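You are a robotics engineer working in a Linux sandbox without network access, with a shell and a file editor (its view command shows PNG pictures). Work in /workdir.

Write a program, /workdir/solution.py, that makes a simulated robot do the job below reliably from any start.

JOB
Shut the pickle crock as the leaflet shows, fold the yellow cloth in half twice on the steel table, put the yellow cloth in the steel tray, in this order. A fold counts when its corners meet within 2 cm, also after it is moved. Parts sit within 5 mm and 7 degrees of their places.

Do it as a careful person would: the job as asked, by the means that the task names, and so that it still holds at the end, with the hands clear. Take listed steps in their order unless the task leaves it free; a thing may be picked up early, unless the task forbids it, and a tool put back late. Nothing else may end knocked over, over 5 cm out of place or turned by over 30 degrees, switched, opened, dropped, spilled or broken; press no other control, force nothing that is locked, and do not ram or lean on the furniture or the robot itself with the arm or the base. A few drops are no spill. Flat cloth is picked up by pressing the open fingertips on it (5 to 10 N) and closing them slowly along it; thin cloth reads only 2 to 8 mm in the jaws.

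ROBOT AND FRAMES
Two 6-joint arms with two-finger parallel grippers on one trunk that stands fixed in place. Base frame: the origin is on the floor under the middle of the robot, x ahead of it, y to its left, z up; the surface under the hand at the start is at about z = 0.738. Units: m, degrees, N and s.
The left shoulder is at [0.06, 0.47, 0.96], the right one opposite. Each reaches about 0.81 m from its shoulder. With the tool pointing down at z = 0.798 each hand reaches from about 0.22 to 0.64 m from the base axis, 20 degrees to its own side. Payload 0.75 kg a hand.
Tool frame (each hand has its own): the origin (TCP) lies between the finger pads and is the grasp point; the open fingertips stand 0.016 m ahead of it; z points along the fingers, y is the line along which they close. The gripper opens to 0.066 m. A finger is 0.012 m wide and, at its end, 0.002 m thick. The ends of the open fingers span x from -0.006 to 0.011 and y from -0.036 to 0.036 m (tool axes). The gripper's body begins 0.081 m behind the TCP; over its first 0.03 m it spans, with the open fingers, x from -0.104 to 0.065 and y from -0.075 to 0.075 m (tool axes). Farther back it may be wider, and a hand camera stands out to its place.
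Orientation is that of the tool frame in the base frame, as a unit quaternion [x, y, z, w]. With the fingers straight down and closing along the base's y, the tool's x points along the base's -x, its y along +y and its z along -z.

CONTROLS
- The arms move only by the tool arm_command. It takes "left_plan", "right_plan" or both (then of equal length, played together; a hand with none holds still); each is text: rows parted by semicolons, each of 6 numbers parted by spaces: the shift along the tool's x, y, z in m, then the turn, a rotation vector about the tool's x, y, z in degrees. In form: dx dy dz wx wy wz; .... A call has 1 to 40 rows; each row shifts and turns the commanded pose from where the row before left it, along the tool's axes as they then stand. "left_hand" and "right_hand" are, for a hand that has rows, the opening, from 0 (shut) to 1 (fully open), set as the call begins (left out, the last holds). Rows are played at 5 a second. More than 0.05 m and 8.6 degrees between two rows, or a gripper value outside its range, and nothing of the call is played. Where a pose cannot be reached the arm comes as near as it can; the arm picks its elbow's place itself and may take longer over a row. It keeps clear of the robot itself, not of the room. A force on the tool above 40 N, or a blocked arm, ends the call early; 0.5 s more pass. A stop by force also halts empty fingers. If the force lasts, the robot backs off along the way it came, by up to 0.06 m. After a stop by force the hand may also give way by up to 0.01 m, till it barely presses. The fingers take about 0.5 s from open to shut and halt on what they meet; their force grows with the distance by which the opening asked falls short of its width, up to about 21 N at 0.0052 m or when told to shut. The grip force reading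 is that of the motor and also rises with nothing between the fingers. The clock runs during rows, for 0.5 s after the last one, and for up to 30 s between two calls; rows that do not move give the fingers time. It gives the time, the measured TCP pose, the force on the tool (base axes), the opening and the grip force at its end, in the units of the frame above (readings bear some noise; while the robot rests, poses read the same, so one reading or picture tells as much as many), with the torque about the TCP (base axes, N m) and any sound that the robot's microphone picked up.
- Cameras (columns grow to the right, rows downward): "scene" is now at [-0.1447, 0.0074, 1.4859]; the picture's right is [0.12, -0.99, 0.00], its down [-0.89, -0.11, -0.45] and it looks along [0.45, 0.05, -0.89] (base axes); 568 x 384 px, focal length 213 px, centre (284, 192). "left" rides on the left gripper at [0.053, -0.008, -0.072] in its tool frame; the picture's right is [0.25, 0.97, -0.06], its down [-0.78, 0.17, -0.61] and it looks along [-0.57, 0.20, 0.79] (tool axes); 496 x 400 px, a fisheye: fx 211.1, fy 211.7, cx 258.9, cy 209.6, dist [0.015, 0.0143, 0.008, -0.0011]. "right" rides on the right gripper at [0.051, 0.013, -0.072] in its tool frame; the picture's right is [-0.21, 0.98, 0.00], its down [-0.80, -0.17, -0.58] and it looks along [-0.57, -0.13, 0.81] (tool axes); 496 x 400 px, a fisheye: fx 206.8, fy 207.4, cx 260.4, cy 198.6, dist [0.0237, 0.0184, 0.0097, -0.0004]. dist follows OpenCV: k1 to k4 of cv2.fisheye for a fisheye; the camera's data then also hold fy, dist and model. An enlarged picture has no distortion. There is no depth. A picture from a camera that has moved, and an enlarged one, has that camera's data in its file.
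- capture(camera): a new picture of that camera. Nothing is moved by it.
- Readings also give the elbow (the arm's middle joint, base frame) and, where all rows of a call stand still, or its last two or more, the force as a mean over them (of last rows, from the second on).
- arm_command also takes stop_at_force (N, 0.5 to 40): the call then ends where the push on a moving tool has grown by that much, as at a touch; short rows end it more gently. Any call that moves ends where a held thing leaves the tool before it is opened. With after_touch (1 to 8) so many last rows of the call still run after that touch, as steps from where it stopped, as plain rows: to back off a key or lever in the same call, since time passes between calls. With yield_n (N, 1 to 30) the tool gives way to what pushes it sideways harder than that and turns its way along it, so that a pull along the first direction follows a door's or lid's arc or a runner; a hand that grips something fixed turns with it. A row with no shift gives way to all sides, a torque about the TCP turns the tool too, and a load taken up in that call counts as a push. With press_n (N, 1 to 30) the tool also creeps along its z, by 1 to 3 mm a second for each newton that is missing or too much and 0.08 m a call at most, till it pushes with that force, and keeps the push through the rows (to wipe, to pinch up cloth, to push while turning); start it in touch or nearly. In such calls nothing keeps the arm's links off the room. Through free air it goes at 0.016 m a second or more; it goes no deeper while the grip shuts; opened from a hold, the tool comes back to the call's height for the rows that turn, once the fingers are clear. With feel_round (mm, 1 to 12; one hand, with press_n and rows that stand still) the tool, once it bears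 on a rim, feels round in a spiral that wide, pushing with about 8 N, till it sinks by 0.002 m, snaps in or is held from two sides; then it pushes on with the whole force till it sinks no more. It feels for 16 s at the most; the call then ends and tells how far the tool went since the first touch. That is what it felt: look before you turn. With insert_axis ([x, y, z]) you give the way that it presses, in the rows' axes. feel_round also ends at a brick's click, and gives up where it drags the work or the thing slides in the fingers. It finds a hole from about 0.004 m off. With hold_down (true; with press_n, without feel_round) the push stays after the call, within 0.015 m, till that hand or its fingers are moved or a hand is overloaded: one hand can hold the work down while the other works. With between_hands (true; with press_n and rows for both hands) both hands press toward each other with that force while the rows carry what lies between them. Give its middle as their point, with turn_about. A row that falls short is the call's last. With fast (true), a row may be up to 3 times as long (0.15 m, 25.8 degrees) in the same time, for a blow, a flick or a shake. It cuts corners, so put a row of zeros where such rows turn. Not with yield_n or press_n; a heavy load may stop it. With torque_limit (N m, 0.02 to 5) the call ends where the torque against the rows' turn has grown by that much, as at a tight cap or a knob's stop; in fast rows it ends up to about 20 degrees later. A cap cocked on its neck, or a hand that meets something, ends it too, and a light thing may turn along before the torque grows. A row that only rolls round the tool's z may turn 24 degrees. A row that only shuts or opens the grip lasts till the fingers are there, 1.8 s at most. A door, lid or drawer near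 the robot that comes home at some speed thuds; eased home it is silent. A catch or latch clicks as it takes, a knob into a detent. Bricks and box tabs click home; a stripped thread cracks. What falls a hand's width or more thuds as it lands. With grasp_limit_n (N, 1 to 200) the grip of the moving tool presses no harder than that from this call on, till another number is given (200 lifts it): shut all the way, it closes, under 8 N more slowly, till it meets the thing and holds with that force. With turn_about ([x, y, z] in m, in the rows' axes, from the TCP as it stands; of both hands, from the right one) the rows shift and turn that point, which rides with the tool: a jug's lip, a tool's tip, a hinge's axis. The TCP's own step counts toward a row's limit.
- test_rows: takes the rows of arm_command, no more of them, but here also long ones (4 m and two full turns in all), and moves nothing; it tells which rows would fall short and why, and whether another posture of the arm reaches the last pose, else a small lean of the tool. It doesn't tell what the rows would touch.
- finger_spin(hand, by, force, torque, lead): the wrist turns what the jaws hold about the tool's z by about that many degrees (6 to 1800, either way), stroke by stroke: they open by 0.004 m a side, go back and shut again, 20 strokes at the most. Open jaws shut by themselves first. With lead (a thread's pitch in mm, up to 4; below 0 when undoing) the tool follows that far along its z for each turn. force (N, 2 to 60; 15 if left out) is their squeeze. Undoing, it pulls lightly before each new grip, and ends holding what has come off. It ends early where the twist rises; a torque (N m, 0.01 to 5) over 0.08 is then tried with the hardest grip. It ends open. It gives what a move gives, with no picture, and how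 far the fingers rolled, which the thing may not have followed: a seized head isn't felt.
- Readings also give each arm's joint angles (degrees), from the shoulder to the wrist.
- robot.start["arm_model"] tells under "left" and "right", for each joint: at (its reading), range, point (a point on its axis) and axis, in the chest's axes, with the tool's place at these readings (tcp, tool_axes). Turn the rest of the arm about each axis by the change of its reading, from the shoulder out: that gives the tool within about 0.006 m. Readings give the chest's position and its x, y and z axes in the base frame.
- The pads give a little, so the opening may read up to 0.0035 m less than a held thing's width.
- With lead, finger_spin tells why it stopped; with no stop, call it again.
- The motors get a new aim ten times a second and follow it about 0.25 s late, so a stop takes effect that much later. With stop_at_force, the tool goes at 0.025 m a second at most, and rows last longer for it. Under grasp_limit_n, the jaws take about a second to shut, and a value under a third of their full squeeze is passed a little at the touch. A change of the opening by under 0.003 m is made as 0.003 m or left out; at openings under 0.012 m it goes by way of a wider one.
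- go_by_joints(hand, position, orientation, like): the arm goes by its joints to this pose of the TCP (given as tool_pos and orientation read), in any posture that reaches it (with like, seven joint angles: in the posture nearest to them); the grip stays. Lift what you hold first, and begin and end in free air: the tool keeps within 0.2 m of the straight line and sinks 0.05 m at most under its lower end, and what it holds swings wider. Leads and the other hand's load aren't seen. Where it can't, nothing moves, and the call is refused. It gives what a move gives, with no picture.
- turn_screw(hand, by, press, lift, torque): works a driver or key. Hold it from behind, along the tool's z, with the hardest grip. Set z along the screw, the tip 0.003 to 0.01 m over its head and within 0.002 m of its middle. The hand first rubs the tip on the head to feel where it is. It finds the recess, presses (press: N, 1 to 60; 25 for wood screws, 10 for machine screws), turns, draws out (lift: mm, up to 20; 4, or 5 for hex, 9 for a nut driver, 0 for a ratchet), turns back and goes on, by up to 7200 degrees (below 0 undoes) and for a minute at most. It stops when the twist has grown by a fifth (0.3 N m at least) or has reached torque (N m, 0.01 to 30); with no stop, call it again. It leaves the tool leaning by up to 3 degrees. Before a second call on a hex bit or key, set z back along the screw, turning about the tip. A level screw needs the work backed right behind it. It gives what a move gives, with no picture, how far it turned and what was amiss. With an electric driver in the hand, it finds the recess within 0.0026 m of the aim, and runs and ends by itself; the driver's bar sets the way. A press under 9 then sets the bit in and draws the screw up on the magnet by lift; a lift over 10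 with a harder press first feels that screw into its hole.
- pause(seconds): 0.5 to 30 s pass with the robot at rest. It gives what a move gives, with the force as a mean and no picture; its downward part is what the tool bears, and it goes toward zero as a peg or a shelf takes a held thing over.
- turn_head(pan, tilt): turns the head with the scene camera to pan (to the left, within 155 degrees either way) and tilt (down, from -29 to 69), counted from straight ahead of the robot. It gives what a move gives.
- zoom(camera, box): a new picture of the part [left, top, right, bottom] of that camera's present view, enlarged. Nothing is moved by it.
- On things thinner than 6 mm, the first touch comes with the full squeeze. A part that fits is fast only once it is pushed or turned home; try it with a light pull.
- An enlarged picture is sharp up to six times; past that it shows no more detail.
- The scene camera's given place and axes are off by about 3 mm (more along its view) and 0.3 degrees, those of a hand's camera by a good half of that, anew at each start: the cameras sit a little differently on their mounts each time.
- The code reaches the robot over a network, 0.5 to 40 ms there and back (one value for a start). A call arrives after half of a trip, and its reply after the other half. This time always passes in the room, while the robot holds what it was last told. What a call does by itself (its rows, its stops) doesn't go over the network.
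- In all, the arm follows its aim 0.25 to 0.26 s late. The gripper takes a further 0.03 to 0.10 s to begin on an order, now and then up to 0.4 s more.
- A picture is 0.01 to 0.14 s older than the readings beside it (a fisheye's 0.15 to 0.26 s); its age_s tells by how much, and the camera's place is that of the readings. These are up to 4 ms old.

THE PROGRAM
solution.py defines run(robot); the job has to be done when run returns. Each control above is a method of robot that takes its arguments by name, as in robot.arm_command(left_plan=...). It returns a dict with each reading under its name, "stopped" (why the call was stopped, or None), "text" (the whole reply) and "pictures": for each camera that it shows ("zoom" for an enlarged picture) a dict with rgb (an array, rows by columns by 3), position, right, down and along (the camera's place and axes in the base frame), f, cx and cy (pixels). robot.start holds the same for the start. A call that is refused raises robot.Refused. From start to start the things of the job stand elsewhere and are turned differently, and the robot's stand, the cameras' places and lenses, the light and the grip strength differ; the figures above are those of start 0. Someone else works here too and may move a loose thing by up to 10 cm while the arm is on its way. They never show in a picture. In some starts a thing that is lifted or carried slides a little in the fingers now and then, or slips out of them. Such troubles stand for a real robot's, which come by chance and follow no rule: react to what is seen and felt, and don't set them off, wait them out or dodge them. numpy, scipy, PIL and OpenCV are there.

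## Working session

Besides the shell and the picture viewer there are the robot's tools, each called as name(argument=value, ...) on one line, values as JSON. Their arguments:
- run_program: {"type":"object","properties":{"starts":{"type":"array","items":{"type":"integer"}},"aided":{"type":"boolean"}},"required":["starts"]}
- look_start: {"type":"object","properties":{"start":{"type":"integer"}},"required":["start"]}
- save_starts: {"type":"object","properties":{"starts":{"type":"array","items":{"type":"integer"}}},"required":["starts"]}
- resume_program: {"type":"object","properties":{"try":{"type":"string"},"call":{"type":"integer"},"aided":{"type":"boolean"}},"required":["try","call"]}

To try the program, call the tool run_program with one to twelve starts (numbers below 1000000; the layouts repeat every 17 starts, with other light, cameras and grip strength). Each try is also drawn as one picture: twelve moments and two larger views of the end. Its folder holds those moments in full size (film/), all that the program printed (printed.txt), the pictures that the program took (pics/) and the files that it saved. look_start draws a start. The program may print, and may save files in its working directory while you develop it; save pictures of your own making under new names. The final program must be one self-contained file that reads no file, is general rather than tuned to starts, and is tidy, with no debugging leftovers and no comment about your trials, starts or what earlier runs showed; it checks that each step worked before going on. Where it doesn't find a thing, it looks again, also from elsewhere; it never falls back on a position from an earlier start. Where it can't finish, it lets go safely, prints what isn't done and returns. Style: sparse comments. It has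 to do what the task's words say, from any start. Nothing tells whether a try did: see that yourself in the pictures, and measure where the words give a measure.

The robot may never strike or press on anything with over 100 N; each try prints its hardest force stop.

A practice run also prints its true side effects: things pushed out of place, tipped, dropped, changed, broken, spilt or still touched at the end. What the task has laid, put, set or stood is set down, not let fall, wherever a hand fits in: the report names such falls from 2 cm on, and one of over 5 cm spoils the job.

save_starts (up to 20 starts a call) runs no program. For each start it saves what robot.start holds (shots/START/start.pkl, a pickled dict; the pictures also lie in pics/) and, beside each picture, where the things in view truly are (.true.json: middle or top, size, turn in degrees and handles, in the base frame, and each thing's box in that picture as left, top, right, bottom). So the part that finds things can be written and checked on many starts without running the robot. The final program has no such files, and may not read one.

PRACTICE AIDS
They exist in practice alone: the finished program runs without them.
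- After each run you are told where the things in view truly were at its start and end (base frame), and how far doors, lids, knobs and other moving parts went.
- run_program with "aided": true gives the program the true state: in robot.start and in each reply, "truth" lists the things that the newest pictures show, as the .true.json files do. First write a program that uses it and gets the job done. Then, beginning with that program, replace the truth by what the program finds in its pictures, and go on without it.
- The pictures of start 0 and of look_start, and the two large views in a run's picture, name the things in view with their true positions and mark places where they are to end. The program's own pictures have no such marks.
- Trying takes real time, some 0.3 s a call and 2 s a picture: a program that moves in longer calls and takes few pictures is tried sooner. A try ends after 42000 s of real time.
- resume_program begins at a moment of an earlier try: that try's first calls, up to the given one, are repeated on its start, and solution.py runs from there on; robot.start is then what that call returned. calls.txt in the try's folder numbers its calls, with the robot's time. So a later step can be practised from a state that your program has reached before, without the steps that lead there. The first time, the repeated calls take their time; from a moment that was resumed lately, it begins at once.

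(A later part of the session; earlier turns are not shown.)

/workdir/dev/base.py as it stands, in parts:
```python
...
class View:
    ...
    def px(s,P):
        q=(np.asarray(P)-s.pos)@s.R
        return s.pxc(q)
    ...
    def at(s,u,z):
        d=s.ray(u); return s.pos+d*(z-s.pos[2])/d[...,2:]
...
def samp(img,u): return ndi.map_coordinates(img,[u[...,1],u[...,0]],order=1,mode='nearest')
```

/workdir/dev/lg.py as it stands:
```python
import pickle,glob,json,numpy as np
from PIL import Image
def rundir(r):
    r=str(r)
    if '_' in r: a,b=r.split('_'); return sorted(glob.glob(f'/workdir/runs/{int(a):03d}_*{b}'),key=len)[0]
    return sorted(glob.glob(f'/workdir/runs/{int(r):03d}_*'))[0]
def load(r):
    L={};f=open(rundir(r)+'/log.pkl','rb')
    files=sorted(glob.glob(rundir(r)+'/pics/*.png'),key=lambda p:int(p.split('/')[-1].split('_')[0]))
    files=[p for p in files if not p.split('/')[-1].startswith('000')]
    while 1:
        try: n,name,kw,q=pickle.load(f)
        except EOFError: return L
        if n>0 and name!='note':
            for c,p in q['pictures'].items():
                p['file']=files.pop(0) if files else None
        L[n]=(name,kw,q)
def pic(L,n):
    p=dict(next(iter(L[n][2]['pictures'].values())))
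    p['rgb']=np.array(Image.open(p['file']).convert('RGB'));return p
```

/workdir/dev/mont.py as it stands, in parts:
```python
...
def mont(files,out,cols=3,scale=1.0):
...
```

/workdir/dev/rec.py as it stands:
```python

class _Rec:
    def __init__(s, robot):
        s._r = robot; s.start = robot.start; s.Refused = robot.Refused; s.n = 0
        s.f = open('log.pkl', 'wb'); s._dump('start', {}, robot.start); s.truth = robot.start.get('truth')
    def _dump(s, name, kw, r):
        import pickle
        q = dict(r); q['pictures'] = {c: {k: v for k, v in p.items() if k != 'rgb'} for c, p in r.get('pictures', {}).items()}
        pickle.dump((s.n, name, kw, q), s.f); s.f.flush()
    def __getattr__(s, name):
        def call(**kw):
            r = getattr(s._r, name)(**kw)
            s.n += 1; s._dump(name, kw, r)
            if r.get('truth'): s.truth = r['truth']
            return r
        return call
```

View /workdir/v/a.png

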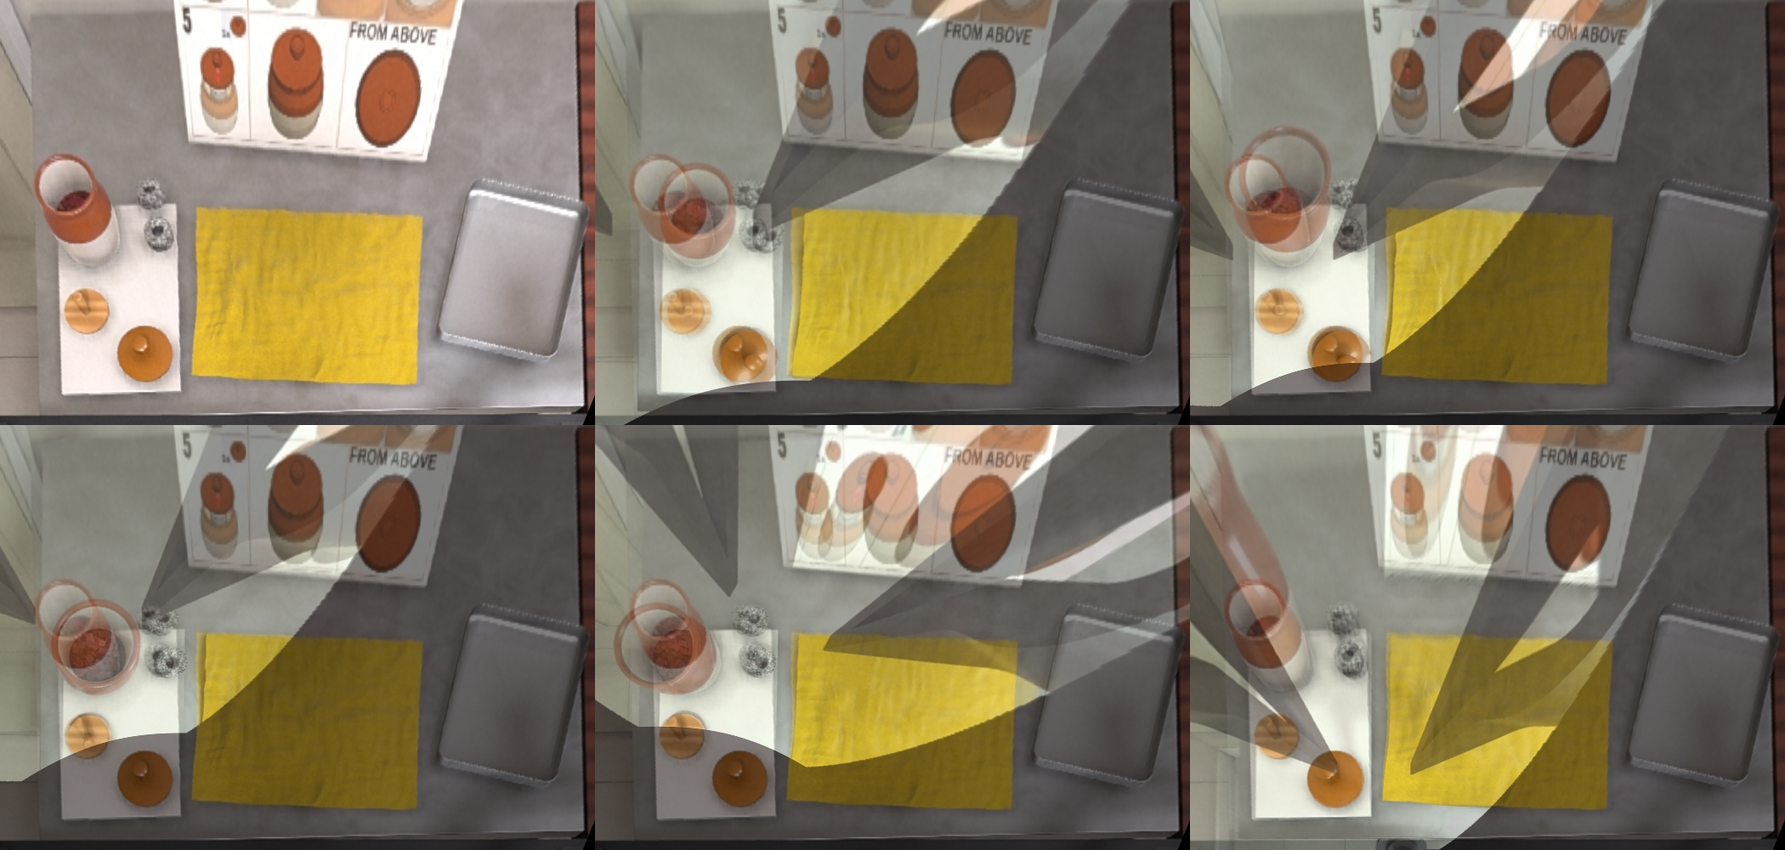

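```bash
cd /workdir/dev; cat >> base.py <<'EOF'
def feats(rgb):
    f=cv2.GaussianBlur(rgb.astype(np.float32),(0,0),0.8)
    lum=f.mean(2)
    return dict(lum=np.log(lum+15),warm=(f[...,0]-f[...,2])/(f[...,0]+f[...,2]+20)*2,dark=f.max(2))
def rect(x,y,z,yaw,a,b,step=.01):
    c,s=np.cos(yaw),np.sin(yaw)
    C=np.array([[-a,-b],[a,-b],[a,b],[-a,b]])/2@np.array([[c,s],[-s,c]])+[x,y]
    P=[];N=[]
    for i in range(4):
        d=C[(i+1)%4]-C[i];n=int((a if i%2==0 else b)/step)
        t=(np.arange(n)+.5)/n
        P.append(np.c_[C[i]+t[:,None]*d,np.full(n,z)]);N.append(np.tile([d[0],d[1],0]/np.linalg.norm(d),(n,1)))
    return np.vstack(P),np.vstack(N)
def circ(x,y,z,r,n=48):
    a=np.arange(n)*2*np.pi/n
    return np.c_[x+r*np.cos(a),y+r*np.sin(a),a*0+z],np.c_[-np.sin(a),np.cos(a),a*0]
def hits(V,F,P,T,kind,reach):
    u=V.px(P);t=V.px(P+T*1e-4)-u;t/=np.linalg.norm(t,axis=1,keepdims=True)+1e-12
    n=np.c_[-t[:,1],t[:,0]]
    s=np.arange(-reach-1,reach+2.)
    U=u[:,None]+s[None,:,None]*n[:,None]
    pr=samp(F['warm' if kind=='warm' else 'lum'],U)
    g=-(pr[:,2:]-pr[:,:-2])
    if kind=='any': g=abs(g)
    k=g.argmax(1);i=np.arange(len(k));ok=(k>0)&(k<g.shape[1]-1);k=np.clip(k,1,g.shape[1]-2)
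    a,b,c=g[i,k-1],g[i,k],g[i,k+1]
    off=k-reach+np.clip(.5*(a-c)/(a-2*b+c-1e-9),-1,1)
    h=u+off[:,None]*n
    H,W=F['lum'].shape
    ok&=(b>(.12 if kind=='warm' else .05))&(h[:,0]>3)&(h[:,1]>3)&(h[:,0]<W-4)&(h[:,1]<H-4)&((P-V.pos)@V.R[:,2]>0.01)
    ok&=np.minimum(samp(F['dark'],h+3*n),samp(F['dark'],h-3*n))>55
    return h,n,ok
def show(V,sets,scale=1):
    im=cv2.resize(V.rgb,None,fx=scale,fy=scale)
    for U,col in sets:
        for u in U:
            if np.all(abs(u)<5000): cv2.circle(im,tuple((((u+.5)*scale-.5)*16).astype(int)),14,col,-1,cv2.LINE_AA,4)
    return im
EOF
cat > a2.py <<'EOF'
from lg import *; from base import *; from mont import mont
import sys
np.set_printoptions(precision=1,suppress=True,linewidth=200)
L=load(7)
def fitobj(Vs,model,x0,kind,reaches=(12,6,3,3)):
    x=np.array(x0,float);Fs=[feats(V.rgb) for V in Vs]
    for r in reaches:
        H=[hits(V,F,*model(x),kind,r) for V,F in zip(Vs,Fs)]
        res=lambda x:np.concatenate([((V.px(model(x)[0])-h)*n).sum(1)[ok] for V,(h,n,ok) in zip(Vs,H)])
        o=least_squares(res,x,loss='cauchy',f_scale=r/6,x_scale=.001);x=o.x
    print('fit',np.round(x,4).tolist(),len(o.fun),np.median(abs(o.fun)).round(2));return x
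Z=[View(pic(L,n)) for n in (24,25,26,27)];W=View(pic(L,23))
b=fitobj(Z[:2],lambda x:rect(*x,.33,.21),[.423,.291,.746,.017],'lum')
t=fitobj(Z+[W],lambda x:rect(x[0],x[1],b[2]-.008,x[2],.712,.962),[.585,-.041,.017],'any',(8,4,3))
d=fitobj(Z[:2],lambda x:circ(x[0],x[1],b[2]+.004,x[2]),[.398,.345,.0385],'warm')
l=fitobj(Z[:2],lambda x:circ(x[0],x[1],b[2]+.010,x[2]),[.32,.242,.048],'warm')
F=feats(W.rgb);m=(F['warm']>.7).astype(np.uint8)&(W.rgb[...,1]>.7*W.rgb[...,0])
c=max(cv2.findContours(m,cv2.RETR_EXTERNAL,cv2.CHAIN_APPROX_NONE)[0],key=cv2.contourArea)[:,0].astype(float)
P=W.at(ndi.gaussian_filter1d(c,2,axis=0,mode='wrap'),b[2]-.006);T=np.roll(P,-3,0)-np.roll(P,3,0);T/=np.linalg.norm(T,axis=1,keepdims=True)
h,n,ok=hits(W,F,P,T,'warm',3);print(ok.mean());P=W.at(h,b[2]-.006)[ok][::3];T=T[ok][::3]
M=[(*rect(*b,.33,.21,.006),'lum'),(*rect(t[0],t[1],b[2]-.008,t[2],.712,.962,.015),'any'),(P,T,'warm'),(*circ(d[0],d[1],b[2]+.004,.0385,24),'warm')]
ims=[]
for n,(name,kw,q) in L.items():
    if 'left_tool_pos' in q: last=q
    if name=='capture' and kw['camera']=='left' and n<63:
        V=View(pic(L,n));F=feats(V.rgb);R0,p0=V.R.copy(),V.pos.copy();tcp=np.array(last['left_tool_pos'])
        def setx(x):
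            E=Rot.from_rotvec(x[3:]).as_matrix();V.R=E@R0;V.pos=tcp+x[:3]+E@(p0-tcp)
        x=np.zeros(6)
        for r in (20,14,8,5,3,3):
            setx(x);H=[hits(V,F,*m,r) for m in M]
            def res(x):
                setx(x);return np.concatenate([((V.px(m[0])-h)*n).sum(1)[ok] for m,(h,n,ok) in zip(M,H)])
            o=least_squares(res,x,loss='cauchy',f_scale=r/6,x_scale=.001);x=o.x
        setx(x)
        Q=Rot.from_quat(last['left_orientation'])
        print(n,tcp.round(2).tolist(),np.array(last['left_joint angles'])[[0,1,3,4,5,6]],'dp',x[:3]*1000,'dr',np.degrees(x[3:]),'tool',Q.inv().apply(x[:3])*1000,np.degrees(Q.inv().apply(x[3:])),len(o.fun),np.median(abs(o.fun)).round(2))
        ims.append(show(V,[(V.px(m[0])[ok],(255,0,255)) for m,(h,n,ok) in zip(M,H)]))
mont(ims[:8],'../v/a.png',4,.9)
EOF
python3 a2.py
```

```text
fit [0.4215, 0.2899, 0.7477, 0.0237] 148 0.09
fit [0.5816, -0.0382, 0.0253] 362 0.35
fit [0.3973, 0.3451, 0.039] 96 0.25
fit [0.3196, 0.2409, 0.0477] 84 0.14
1.0
29 [0.42, 0.33, 1.0] [21.   5.6 94.7  0.4 79.8 20.8] dp [1.7 3.1 1.8] dr [2.  0.7 2.3] tool [-1.7  3.1 -1.8] [-2.   0.7 -2.4] 260 0.2
31 [0.42, 0.33, 0.9] [ 21.1  11.5 105.8   0.4  61.9  20.9] dp [0.4 1.3 1.7] dr [1.9 0.7 1.7] tool [-0.4  1.2 -1.7] [-2.   0.6 -1.7] 183 0.21
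33 [0.4, 0.34, 0.83] [ 20.6  15.5 116.    0.5  47.7  20.2] dp [-0.9  2.6 -0.4] dr [0.8 0.7 1.4] tool [0.9 2.6 0.3] [-0.8  0.7 -1.4] 137 0.17
37 [0.42, 0.3, 0.89] [ 25.1  14.8 103.6   0.5  62.7  24.8] dp [ 0.1  2.2 -0.9] dr [2.  0.4 1.8] tool [-0.1  2.2  0.9] [-1.9  0.4 -1.9] 194 0.28
39 [0.52, 0.34, 0.92] [16.  27.9 76.9  0.6 75.3 16.1] dp [-0.6  3.5  0.6] dr [1.7 1.1 2.3] tool [ 0.6  3.5 -0.6] [-1.7  1.  -2.3] 149 0.2
43 [0.53, 0.21, 0.92] [28.9 40.1 55.7  0.2 84.5 -0.8] dp [1.4 2.3 0. ] dr [2.1 0.3 2.8] tool [-0.   2.7 -0. ] [-1.7  1.3 -2.8] 123 0.27
45 [0.53, 0.19, 0.84] [30.6 47.4 59.   0.2 73.5  0.3] dp [  0.9  -1.1 -15. ] dr [ 2.3 -4.4  2.6] tool [-1.3 -0.5 15. ] [-4.2 -2.6 -2.6] 88 0.31
49 [0.55, 0.12, 0.85] [35.8 69.9 12.5  0.1 97.5  5.4] dp [-0.1  3.6 -3.6] dr [ 2.3 -0.   3.4] tool [1.9 3.1 3.5] [-2.   1.1 -3.4] 92 0.2
51 [0.67, 0.17, 0.83] [25.1 56.3 48.9  4.4 41.4 -6.8] dp [-282.9   15.1    5.8] dr [ -3.5  -8.1 -14.1] tool [ 208.5 -126.5 -144.4] [ 7.1 -8.6 12.4] 16 0.04
53 [0.3, 0.17, 0.84] [ 51.8  17.6 110.6  -0.6  52.1  51.8] dp [ 0.  -0.5 -0.4] dr [ 1.5 -0.5  1.3] tool [-0.  -0.5  0.4] [-1.5 -0.4 -1.3] 293 0.19
55 [0.3, 0.17, 0.84] [ 51.8  17.5 110.8  -0.5  52.1  -7. ] dp [ 2.  -0.4  0.4] dr [ 1.7 -0.3  1.5] tool [-1.4  1.5 -0.4] [-1.1  1.3 -1.5] 275 0.43
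57 [0.34, 0.17, 0.85] [ 46.8  21.4 103.3  -0.3  55.2 106.5] dp [ 0.5 -2.9  1.6] dr [1.3 0.2 1.7] tool [ 2.3 -1.9 -1.6] [-0.8 -1.1 -1.7] 199 0.3
59 [0.4, 0.02, 0.85] [53.  49.8 52.2 -0.3 78.4 53.8] dp [-1.1  1.9 -0. ] dr [ 1.5 -0.8  2.4] tool [1.1 1.9 0. ] [-1.5 -0.8 -2.4] 221 0.23
62 [0.4, 0.12, 0.94] [46.4 28.2 73.3 -0.2 79.4 46.6] dp [0.7 1.9 0.6] dr [ 1.7 -0.4  2.4] tool [-0.7  1.9 -0.6] [-1.7 -0.4 -2.4] 329 0.25
```

View /workdir/v/a.png

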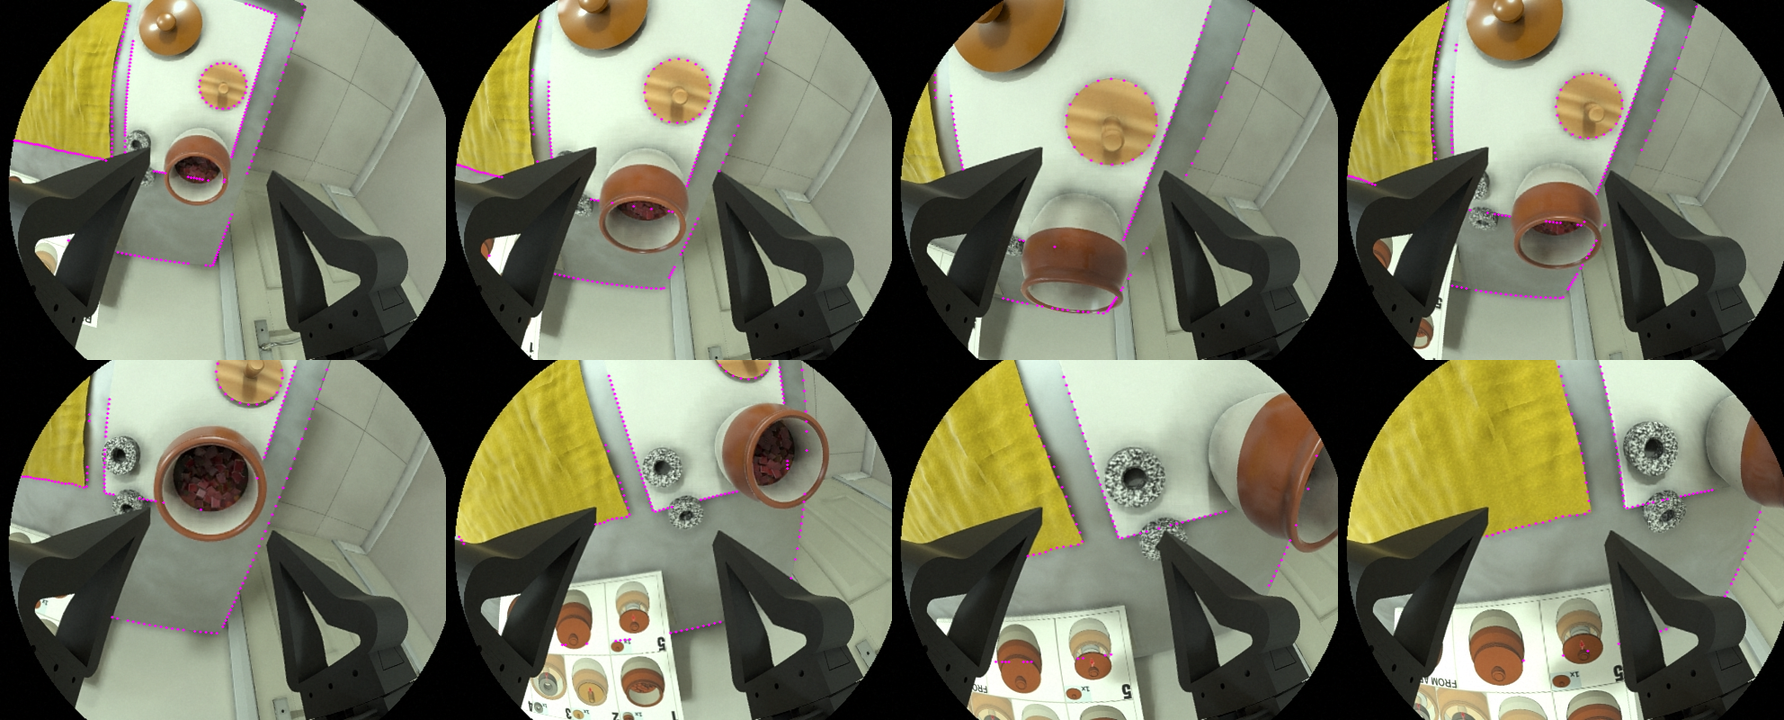

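```bash
cd /workdir/dev; cat > kin.py <<'EOF'
import numpy as np
from scipy.spatial.transform import Rotation as Rot
UPPER,FORE,HAND=0.30588,0.3,0.19975
SH={'left':np.array([.06,.47,.96]),'right':np.array([.06,-.47,.96])}
def ik(h,p,R):
    w=p-HAND*R.apply([0,0,1])-SH[h]
    az=np.arctan2(w[1],w[0]);d=min(np.linalg.norm(w),UPPER+FORE-1e-6);lean=np.arctan2(np.hypot(w[0],w[1]),w[2])
    a=np.arccos((UPPER**2+d*d-FORE**2)/(2*UPPER*d));b=np.arccos((FORE**2+d*d-UPPER**2)/(2*FORE*d))
    W=Rot.from_euler('ZY',[az,lean+b]).inv()*R
    return np.array([az,lean-a,a+b,*W.as_euler('ZYZ')])
def fk(h,q):
    A=Rot.from_euler('ZY',q[:2]);B=Rot.from_euler('ZY',[q[0],q[1]+q[2]]);R=B*Rot.from_euler('ZYZ',q[3:])
    return SH[h]+A.apply([0,0,UPPER])+B.apply([0,0,FORE])+R.apply([0,0,HAND]),R
EOF
cat > t2.py <<'EOF'
import time
def plan(p0,R0,p1,R1,n):
    rv=(R0.inv()*R1).as_rotvec(degrees=True)/n
    out=[];Rc=R0
    for i in range(n):
        d=Rc.inv().apply((p1-p0)/n)
        out.append(' '.join(f'{v:.6f}' for v in [*d,*rv]))
        Rc=Rc*Rot.from_rotvec(rv,degrees=True)
    return ';'.join(out+['0 0 0 0 0 0']*1)
D=Rot.from_quat([0,1,0,0])
def run(robot):
    robot=_Rec(robot)
    s=robot.start
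    cmd={h:[np.array(s[h+'_tool_pos']),Rot.from_quat(s[h+'_orientation'])] for h in('left','right')}
    def go(extra={},step=.04,**T):
        n=1
        for h,(p,Q) in T.items():
            n=max(n,int(np.ceil(np.linalg.norm(p-cmd[h][0])/step)),int(np.ceil((cmd[h][1].inv()*Q).magnitude()/(3*step))))
        n=min(n,39)
        kw={h+'_plan':plan(*cmd[h],np.array(p),Q,n) for h,(p,Q) in T.items()}
        r=robot.arm_command(**kw,**extra)
        for h,(p,Q) in T.items():
            cmd[h]=[np.array(p),Q]
        if r['stopped'] or 'reach' in r['text']: print(robot.n,r['text'])
        return r
    rng=np.random.default_rng(int(s['left_tool_pos'][0]*1e4))
    for i in range(40):
        T={}
        for h,sg in(('left',1),('right',-1)):
            while 1:
                if i%2==0:
                    p=rng.uniform([.3,.15,.9],[.62,.5,1.0])*[1,sg,1]
                    Q=Rot.from_euler('ZYZ',[-sg*.6,-max(0,rng.uniform(-.5,.6)),sg*.6+rng.uniform(-.7,.7)])*D
                else:
                    p=cmd[h][0]+rng.normal(size=3)*.012;Q=cmd[h][1]
                if ik(h,p,Q)[2]>.45: break
            T[h]=(p,Q)
        go(step=.03 if i%2==0 else .008,**T)
EOF
cat kin.py t2.py rec.py > ../solution.py
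```

```text
(no output)
```

run_program(starts=[0,3,4,16], aided=true)

```text
start 0: the program ran to its end; ended at 81 s after 40 calls; force stops 0; side effects: none; picture: runs/008_start0/film.png
truly, at the start (base frame, m): wooden disc middle [0.398, 0.345, 0.767], turned -89.0 degrees; stone ring middle [0.528, 0.217, 0.755], turned -78.0 degrees; stone ring middle [0.599, 0.233, 0.752], turned -84.0 degrees; crock lid middle [0.32, 0.242, 0.767], turned -89.0 degrees; yellow cloth middle [0.428, -0.04, 0.739], its own corners [[0.29, 0.163, 0.739], [0.27, -0.233, 0.743], [0.568, -0.244, 0.739], [0.584, 0.153, 0.739]], 100% lying open; steel table top [0.585, -0.041, 0.738], turned -89.0 degrees; cloth tray top [0.464, -0.397, 0.742], turned -103.0 degrees; crock work board middle [0.423, 0.291, 0.742], turned -89.0 degrees; pickle crock middle [0.525, 0.335, 0.796], turned -89.0 degrees
truly, at the end (base frame, m): wooden disc middle [0.398, 0.345, 0.767], turned -89.0 degrees; stone ring middle [0.528, 0.217, 0.755], turned -78.0 degrees; stone ring middle [0.599, 0.233, 0.752], turned -84.0 degrees; crock lid middle [0.32, 0.242, 0.767], turned -89.0 degrees; yellow cloth middle [0.428, -0.04, 0.739], its own corners [[0.29, 0.163, 0.739], [0.27, -0.233, 0.743], [0.568, -0.244, 0.739], [0.584, 0.153, 0.739]], 100% lying open; steel table top [0.585, -0.041, 0.738], turned -89.0 degrees; cloth tray top [0.464, -0.397, 0.742], turned -103.0 degrees; crock work board middle [0.423, 0.291, 0.742], turned -89.0 degrees; pickle crock middle [0.525, 0.335, 0.796], turned -89.0 degrees; steel tray middle [0.464, -0.397, 0.749], turned -103.0 degrees; pickle crock leaflet middle [0.78, -0.05, 0.871], turned -95.0 degrees

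start 3: the program ran to its end; ended at 79 s after 40 calls; force stops 0; side effects: none; picture: runs/008_start3/film.png
truly, at the start (base frame, m): wooden disc middle [0.399, 0.475, 0.763], turned 176.0 degrees; stone ring middle [0.506, 0.306, 0.751], turned -91.0 degrees; stone ring middle [0.57, 0.29, 0.751], turned -165.0 degrees; crock lid middle [0.355, 0.323, 0.763], turned -85.0 degrees; yellow cloth middle [0.515, 0.042, 0.735], its own corners [[0.351, 0.224, 0.735], [0.387, -0.171, 0.739], [0.683, -0.141, 0.735], [0.644, 0.254, 0.736]], 100% lying open; steel table top [0.637, 0.058, 0.735], turned -85.0 degrees; cloth tray top [0.548, -0.275, 0.739], turned -81.0 degrees; crock work board middle [0.454, 0.379, 0.739], turned -85.0 degrees; pickle crock middle [0.553, 0.429, 0.792], turned -85.0 degrees; steel tray middle [0.548, -0.275, 0.746], turned -81.0 degrees
truly, at the end (base frame, m): wooden disc middle [0.399, 0.475, 0.763], turned 176.0 degrees; stone ring middle [0.506, 0.306, 0.751], turned -91.0 degrees; stone ring middle [0.57, 0.29, 0.751], turned -165.0 degrees; crock lid middle [0.355, 0.323, 0.763], turned -85.0 degrees; yellow cloth middle [0.515, 0.042, 0.735], its own corners [[0.351, 0.224, 0.735], [0.387, -0.171, 0.739], [0.683, -0.141, 0.735], [0.644, 0.254, 0.736]], 100% lying open; steel table top [0.637, 0.058, 0.735], turned -85.0 degrees; cloth tray top [0.548, -0.275, 0.739], turned -81.0 degrees; pickle crock middle [0.553, 0.429, 0.792], turned -85.0 degrees; crock work board middle [0.454, 0.379, 0.739], turned -85.0 degrees; steel tray middle [0.548, -0.275, 0.746], turned -81.0 degrees; pickle crock leaflet middle [0.848, 0.08, 0.867], turned -78.0 degrees

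start 4: the program ran to its end; ended at 82 s after 40 calls; force stops 0; side effects: none; picture: runs/008_start4/film.png
truly, at the start (base frame, m): wooden disc middle [0.449, 0.383, 0.765], turned -85.0 degrees; stone ring middle [0.465, 0.249, 0.753], turned 122.0 degrees; stone ring middle [0.652, 0.248, 0.751], turned 105.0 degrees; crock lid middle [0.379, 0.274, 0.765], turned -85.0 degrees; yellow cloth middle [0.555, -0.011, 0.737], its own corners [[0.394, 0.175, 0.737], [0.422, -0.221, 0.741], [0.719, -0.196, 0.737], [0.687, 0.2, 0.737]], 100% lying open; steel table top [0.664, 0.012, 0.736], turned -85.0 degrees; cloth tray top [0.581, -0.352, 0.74], turned -100.0 degrees; crock work board middle [0.478, 0.33, 0.74], turned -85.0 degrees; pickle crock middle [0.576, 0.382, 0.794], turned -85.0 degrees
truly, at the end (base frame, m): wooden disc middle [0.449, 0.383, 0.765], turned -85.0 degrees; stone ring middle [0.465, 0.249, 0.753], turned 122.0 degrees; stone ring middle [0.652, 0.248, 0.751], turned 105.0 degrees; crock lid middle [0.379, 0.274, 0.765], turned -85.0 degrees; yellow cloth middle [0.555, -0.011, 0.737], its own corners [[0.394, 0.175, 0.737], [0.422, -0.221, 0.741], [0.719, -0.196, 0.737], [0.687, 0.2, 0.737]], 100% lying open; steel table top [0.664, 0.012, 0.736], turned -85.0 degrees; cloth tray top [0.581, -0.352, 0.74], turned -100.0 degrees; pickle crock middle [0.576, 0.382, 0.794], turned -85.0 degrees; crock work board middle [0.478, 0.33, 0.74], turned -85.0 degrees; steel tray middle [0.581, -0.352, 0.747], turned -100.0 degrees; pickle crock leaflet middle [0.874, 0.067, 0.869], turned -80.0 degrees

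start 16: the program ran to its end; ended at 84 s after 40 calls; force stops 0; side effects: none; picture: runs/008_start16/film.png
truly, at the start (base frame, m): wooden disc middle [0.464, 0.429, 0.771], turned -78.0 degrees; stone ring middle [0.56, 0.26, 0.759], turned -91.0 degrees; stone ring middle [0.733, 0.344, 0.751], turned -164.0 degrees; crock lid middle [0.418, 0.288, 0.771], turned -91.0 degrees; yellow cloth middle [0.513, -0.01, 0.743], its own corners [[0.376, 0.194, 0.743], [0.355, -0.202, 0.747], [0.653, -0.215, 0.743], [0.67, 0.183, 0.744]], 100% lying open; steel table top [0.671, -0.006, 0.743], turned -91.0 degrees; cloth tray top [0.503, -0.324, 0.747], turned -89.0 degrees; crock work board middle [0.523, 0.333, 0.747], turned -91.0 degrees; pickle crock middle [0.627, 0.373, 0.8], turned -91.0 degrees; steel tray middle [0.503, -0.324, 0.754], turned -89.0 degrees
truly, at the end (base frame, m): wooden disc middle [0.464, 0.429, 0.771], turned -78.0 degrees; stone ring middle [0.56, 0.26, 0.759], turned -91.0 degrees; stone ring middle [0.733, 0.344, 0.751], turned -164.0 degrees; crock lid middle [0.418, 0.288, 0.771], turned -91.0 degrees; yellow cloth middle [0.513, -0.01, 0.743], its own corners [[0.376, 0.194, 0.743], [0.355, -0.202, 0.747], [0.653, -0.215, 0.743], [0.67, 0.183, 0.744]], 100% lying open; steel table top [0.671, -0.006, 0.743], turned -91.0 degrees; cloth tray top [0.503, -0.324, 0.747], turned -89.0 degrees; steel tray middle [0.503, -0.324, 0.754], turned -89.0 degrees; pickle crock middle [0.627, 0.373, 0.8], turned -91.0 degrees; crock work board middle [0.523, 0.333, 0.747], turned -91.0 degrees; pickle crock leaflet middle [0.85, -0.017, 0.875], turned -100.0 degrees
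```

```bash
cd /workdir; ls runs
```

```text
002_start0
003_start0
007_start0
008_start0
008_start16
008_start3
008_start4
```

```bash
cd /workdir/dev; cat ../runs/008*/printed.txt | head -5; cat > a3.py <<'EOF'
from lg import *; from kin import *
np.set_printoptions(precision=2,suppress=True,linewidth=200)
for r in ['8_0','8_3','8_4','8_16']:
  L=load(r)
  for h in('left','right'):
    s=L[0][2];p=np.array(s[h+'_tool_pos']);R=Rot.from_quat(s[h+'_orientation'])
    Q=[];M=[];I=[]
    for n in range(1,len(L)):
        for row in L[n][1][h+'_plan'].split(';'):
            v=np.array(row.split(),float);p=p+R.apply(v[:3]);R=R*Rot.from_rotvec(v[3:],degrees=True);Q.append(np.degrees(ik(h,p,R)))
        I.append(len(Q)-1);s=L[n][2];M.append(np.degrees(ik(h,np.array(s[h+'_tool_pos']),Rot.from_quat(s[h+'_orientation']))))
    Q=np.array(Q);M=np.array(M);out=[]
    for j in range(6):
        best=None
        for d in np.arange(0,2,.02):
            x=Q[0,j];X=[]
            for c in Q[:,j]: x=min(max(x,c-d),c+d);X.append(x)
            e=M[:,j]-np.array(X)[I];c=(e.std(),d,e.mean())
            if best is None or c<best: best=c
        out.append(best)
    out=np.array(out);print(r,h[0],'dead',out[:,1],'bias',out[:,2],'res',out[:,0])
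EOF
python3 a3.py
```

```text
8_0 l dead [0.2  0.58 0.4  0.04 0.12 0.3 ] bias [ 0.07  0.41 -0.17 -0.38  0.12  0.18] res [0.16 0.29 0.4  0.48 0.3  0.32]
8_0 r dead [0.24 0.5  0.46 0.   0.12 0.28] bias [-0.17  0.18  0.44  0.98 -0.15 -0.6 ] res [0.17 0.3  0.22 0.44 0.24 0.45]
8_3 l dead [0.24 0.54 0.48 0.02 0.1  0.12] bias [-0.09  0.36  0.09  0.04  0.06 -0.09] res [0.19 0.29 0.25 0.31 0.2  0.31]
8_3 r dead [0.18 0.6  0.46 0.   0.16 0.14] bias [-0.25  0.    0.48  1.03 -0.14 -0.77] res [0.19 0.37 0.27 0.46 0.28 0.46]
8_4 l dead [0.26 0.5  0.32 0.16 0.14 0.32] bias [-0.09  0.23 -0.02  0.28  0.31 -0.39] res [0.17 0.37 0.44 0.56 0.3  0.54]
8_4 r dead [0.14 0.4  0.36 0.   0.08 0.06] bias [-0.4  -0.07  0.63  1.1  -0.08 -0.69] res [0.39 0.44 0.3  0.38 0.35 0.57]
8_16 l dead [0.28 0.54 0.42 0.14 0.02 0.32] bias [ 0.06  0.5  -0.26  0.05  0.23  0.01] res [0.18 0.44 0.51 0.42 0.31 0.34]
8_16 r dead [0.14 0.52 0.44 0.   0.12 0.32] bias [-0.36  0.18  0.32  1.11 -0.02 -0.72] res [0.19 0.43 0.29 0.38 0.23 0.4 ]
```

```bash
cd /workdir/dev
cat > m_motion.py <<'EOF'
import cv2
import numpy as np
from scipy import ndimage as ndi
from scipy.optimize import least_squares
from scipy.spatial.transform import Rotation as Rot

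UP = np.array([0.0, 0.0, 1.0])
DOWN = Rot.from_quat([0, 1, 0, 0])
HANDS = ("left", "right")

# Arm and gripper (m, rad)
UPPER_ARM, FOREARM, HAND_LENGTH = 0.30588, 0.3, 0.19975
TIP = 0.016
FULL_OPENING = 0.066
JOINT_PLAY = np.radians([0.25, 0.55, 0.45, 0.1, 0.12, 0.25])


def unit(v):
    return v / np.maximum(np.linalg.norm(v, axis=-1, keepdims=True), 1e-12)


def at_height(p, z):
    return np.array([p[0], p[1], z])


def heading(v):
    return np.arctan2(v[1], v[0])


def direction(angle):
    return np.array([np.cos(angle), np.sin(angle), 0.0])


def wrap(angle, period=2 * np.pi):
    return (angle + period / 2) % period - period / 2


def attitude(yaw, lean=0.0):
    """Fingers down, closing across the heading `yaw`, their tips swung along it by `lean`."""
    return Rot.from_euler("ZY", [yaw, -lean]) * DOWN


class Arm:
    """One arm: its readings, its commanded pose and its kinematics."""

    def __init__(self, name, start):
        self.name = name
        self.side = 1 if name == "left" else -1
        self.shoulder = np.add(start["chest position"], start["arm_model"][name]["point"][1])
        self.read(start)
        self.aim = (self.pos, self.rot)
        self.play = np.zeros(6)

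    def read(self, reply):
        self.pos = np.array(reply[self.name + "_tool_pos"], float)
        self.rot = Rot.from_quat(reply[self.name + "_orientation"])
        self.force = np.array(reply[self.name + "_wrist_force"], float)
        self.width = reply[self.name + "_gripper_width"]

    def joints(self, pos, rot):
        w = pos - HAND_LENGTH * rot.apply(UP) - self.shoulder
        d = min(np.linalg.norm(w), UPPER_ARM + FOREARM - 1e-6)
        slope = np.arctan2(np.hypot(w[0], w[1]), w[2])
        a = np.arccos((UPPER_ARM ** 2 + d * d - FOREARM ** 2) / (2 * UPPER_ARM * d))
        b = np.arccos((FOREARM ** 2 + d * d - UPPER_ARM ** 2) / (2 * FOREARM * d))
        wrist = Rot.from_euler("ZY", [heading(w), slope + b]).inv() * rot
        return np.array([heading(w), slope - a, a + b, *wrist.as_euler("ZYZ")])

    def pose(self, q):
        upper, fore = Rot.from_euler("ZY", q[:2]), Rot.from_euler("ZY", [q[0], q[1] + q[2]])
        rot = fore * Rot.from_euler("ZYZ", q[3:])
        return self.shoulder + UPPER_ARM * upper.apply(UP) + FOREARM * fore.apply(UP) + HAND_LENGTH * rot.apply(UP), rot

    def reaches(self, pos, rot, spare=0.012):
        out = unit(pos - HAND_LENGTH * rot.apply(UP) - self.shoulder)
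        q = np.degrees(self.joints(pos + spare * out, rot))
        return q[1] < 80.5 and q[2] > 3 and q[4] < 122

    def bearing(self, pos):
        return heading(pos[:2] - self.shoulder[:2])

    def least_lean(self, pos, yaw, spare=0.012):
        for lean in np.radians(np.arange(0, 61, 2)):
            if self.reaches(pos, attitude(yaw, lean), spare):
                return lean
        return None


class Body:
    """Moves the arms through poses given in the base frame."""

    def __init__(self, robot):
        self.robot = robot
        self.arm = {h: Arm(h, robot.start) for h in HANDS}
        self.reply = robot.start

    def send(self, rows, **options):
        """Plays up to 40 commanded poses a hand; returns whether all of them were played."""
        plans = {}
        for h, poses in rows.items():
            arm, text = self.arm[h], []
            for pos, rot in poses:
                back = arm.aim[1].inv()
                step = [*back.apply(pos - arm.aim[0]), *(back * rot).as_rotvec(degrees=True)]
                text.append(" ".join(f"{v:.6f}" for v in step))
                turn = wrap(arm.joints(pos, rot) - arm.joints(*arm.aim))
                arm.play = np.clip(arm.play + turn, -JOINT_PLAY, JOINT_PLAY)
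                arm.aim = (pos, rot)
            plans[h + "_plan"] = ";".join(text)
        self.reply = self.robot.arm_command(**plans, **options)
        whole = not self.reply["stopped"] and "out of reach" not in self.reply["text"]
        for arm in self.arm.values():
            arm.read(self.reply)
        return whole

    def move(self, paths, speed=0.18, rest=0, **options):
        """Takes each hand through its list of poses; the lists are equally long and run in step."""
        step = min(0.045, speed / 5)
        turn = min(0.14, 5 * step)
        rows = {h: [] for h in paths}
        last = {h: self.arm[h].aim for h in paths}
        for goals in zip(*paths.values()):
            legs = {h: (pos - last[h][0], (last[h][1].inv() * rot).as_rotvec()) for h, (pos, rot) in zip(paths, goals)}
            n = int(np.ceil(max(max(np.linalg.norm(d) / step, np.linalg.norm(w) / turn, 1) for d, w in legs.values())))
            for h, (d, w) in legs.items():
                rows[h] += [(last[h][0] + d * k / n, last[h][1] * Rot.from_rotvec(w * k / n)) for k in range(1, n + 1)]
                last[h] = rows[h][-1]
        rows = {h: r + [r[-1]] * rest for h, r in rows.items()}
        count = len(next(iter(rows.values())))
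        return all(self.send({h: r[i:i + 40] for h, r in rows.items()}, **options) for i in range(0, count, 40))

    def stay(self, hands, rows=1, opening=None, **options):
        if opening is not None:
            options.update({h + "_hand": float(np.clip(opening / FULL_OPENING, 0, 1)) for h in hands})
        return self.send({h: [self.arm[h].aim] * rows for h in hands}, **options)

    def settle(self, goals, within=0.001, tries=4):
        """Works the readings up to the goals against the joints' friction."""
        for _ in range(tries):
            rows = {}
            for h, (pos, rot) in goals.items():
                arm = self.arm[h]
                if np.linalg.norm(pos - arm.pos) < within:
                    continue
                now = arm.joints(arm.pos, arm.rot)
                miss = wrap(arm.joints(pos, rot) - now)
                slack = np.where(abs(miss) > 0.0008, np.sign(miss) * JOINT_PLAY - arm.play, 0)
                to_pos, to_rot = arm.pose(now + miss + 0.8 * slack)
                rows[h] = [(arm.aim[0] + to_pos - arm.pos, to_rot * arm.rot.inv() * arm.aim[1])]
            if not rows:
                break
            self.move(rows, rest=1)
EOF
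python3 - <<'EOF'
import pickle
d={}
for s in range(77):
    p=pickle.load(open(f'/workdir/shots/{s}/start.pkl','rb'))['pictures'];d[(p['scene']['f'],p['left']['f'])]=s
open('/workdir/dev/ids.py','w').write('\n_IDS=%r\ndef _sid(robot):\n    p=robot.start["pictures"]; return _IDS.get((p["scene"]["f"],p["left"]["f"]),0)\n'%d)
EOF
cat > t3.py <<'EOF'

import os
np.set_printoptions(precision=1,suppress=True,linewidth=200)
class X:
    def __init__(s,robot):
        s.var=_sid(robot)//17
        s.robot=robot=_Rec(robot); s.b=Body(robot)
        s.z=[t for t in robot.truth if t['name']=='steel table'][0]['top'][2]
        s.T={t['name']:t for t in robot.truth}
        robot.turn_head(pan=0,tilt=52)
        s.cam=robot.capture(camera='scene')['pictures']['scene']
    def zoom(s,P,w):
        c=s.cam;d=np.array(P)-c['position'];k=c['f']/(d@c['along'])
        u=np.array([c['cx']+k*d@c['right'],c['cy']+k*d@c['down']]);w*=k
        return s.robot.zoom(camera='scene',box=[int(u[0]-w),int(u[1]-w*.676),int(u[0]+w),int(u[1]+w*.676)])
    def cloth(s):
        for t in s.robot.truth:
            if t['name']=='yellow cloth': s.T['yellow cloth']=t
        return s.T['yellow cloth']
    def corners(s): return np.array(s.cloth()['own_corners'])
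    def snap(s,tag,hands=()):
        for h in hands: s.robot.zoom(camera=h,box=[160,90,360,290])
        s.zoom(np.array(s.cloth()['centre'])+[0,0,.02],.26)
        print(s.robot.n,tag,(s.corners()*1000).astype(int).tolist())
    def st(s,tag,hands=HANDS):
        print(s.robot.n,tag,*[f'{h[0]} {s.b.arm[h].pos*1000} lag {(s.b.arm[h].pos-s.b.arm[h].aim[0])*1000} F {s.b.arm[h].force} w {s.b.arm[h].width*1000:.1f}' for h in hands],s.b.reply['stopped'],[f'{k}: {v}' for k,v in s.b.reply.items() if k not in s.robot.start and 'allow' not in k])
EOF
cat > t4.py <<'EOF'
def run(robot):
    x=X(robot);b=x.b;print(os.getcwd(),x.var)
    C=x.corners() # NL NR FR FL
    far={'left':C[3],'right':C[2]};near={'left':C[0],'right':C[1]}
    yaw,off,op=[(0,(-.012,.025),.04),(-np.pi/2,(-.008,.015),.04),(-np.pi/4,(-.008,.008),.05),(0,(-.012,.008),.04),(-np.pi/4,(-.02,.02),.035)][x.var]
    G={}
    for h in HANDS:
        a=b.arm[h];p=at_height(far[h]+[off[0],-a.side*off[1],0],x.z+TIP)
        G[h]=(p,attitude(yaw*a.side,a.least_lean(p,yaw*a.side)))
    b.move({h:[(p+[0,0,.06],r),(p+[0,0,.012],r)] for h,(p,r) in G.items()},left_hand=op/.066,right_hand=op/.066,rest=1);x.st('over')
    for i in range(3): b.settle({h:(p+[0,0,.008],r) for h,(p,r) in G.items()},tries=1);print([(b.arm[h].pos-G[h][0]-[0,0,.008])*1000 for h in HANDS])
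    b.stay(HANDS,8,press_n=6);x.st('press');x.snap('pressed',['left'])
    b.stay(HANDS,7,opening=0,press_n=6,grasp_limit_n=60);x.st('shut');x.snap('shut',['left'])
    b.move({h:[(p+[-.02,0,.06],r)] for h,(p,r) in G.items()},speed=.1,rest=2);x.st('lift');x.snap('lifted',['left'])
    P={}
    for h in HANDS:
        a=b.arm[h];e=at_height(near[h]+[-off[0],-a.side*off[1],0],x.z+TIP+.012);p,r=G[h]
        P[h]=[(p+(e-p)*(1-np.cos(t))/2+UP*.12*np.sin(t),r) for t in np.linspace(.8,np.pi,8)]
    b.move(P,speed=.12,rest=2);x.st('placed');x.snap('placed',['left'])
    b.stay(HANDS,3,opening=.03)
    b.move({h:[(P[h][-1][0]+[-.005,0,.05],P[h][-1][1])] for h in HANDS},speed=.08);x.snap('rel',['left','right'])
    b.move({h:[(np.array([.33,.4*b.arm[h].side,1.0]),DOWN)] for h in HANDS});x.snap('end')
EOF
cat m_motion.py rec.py ids.py t3.py t4.py > ../solution.py
```

```text
(no output)
```

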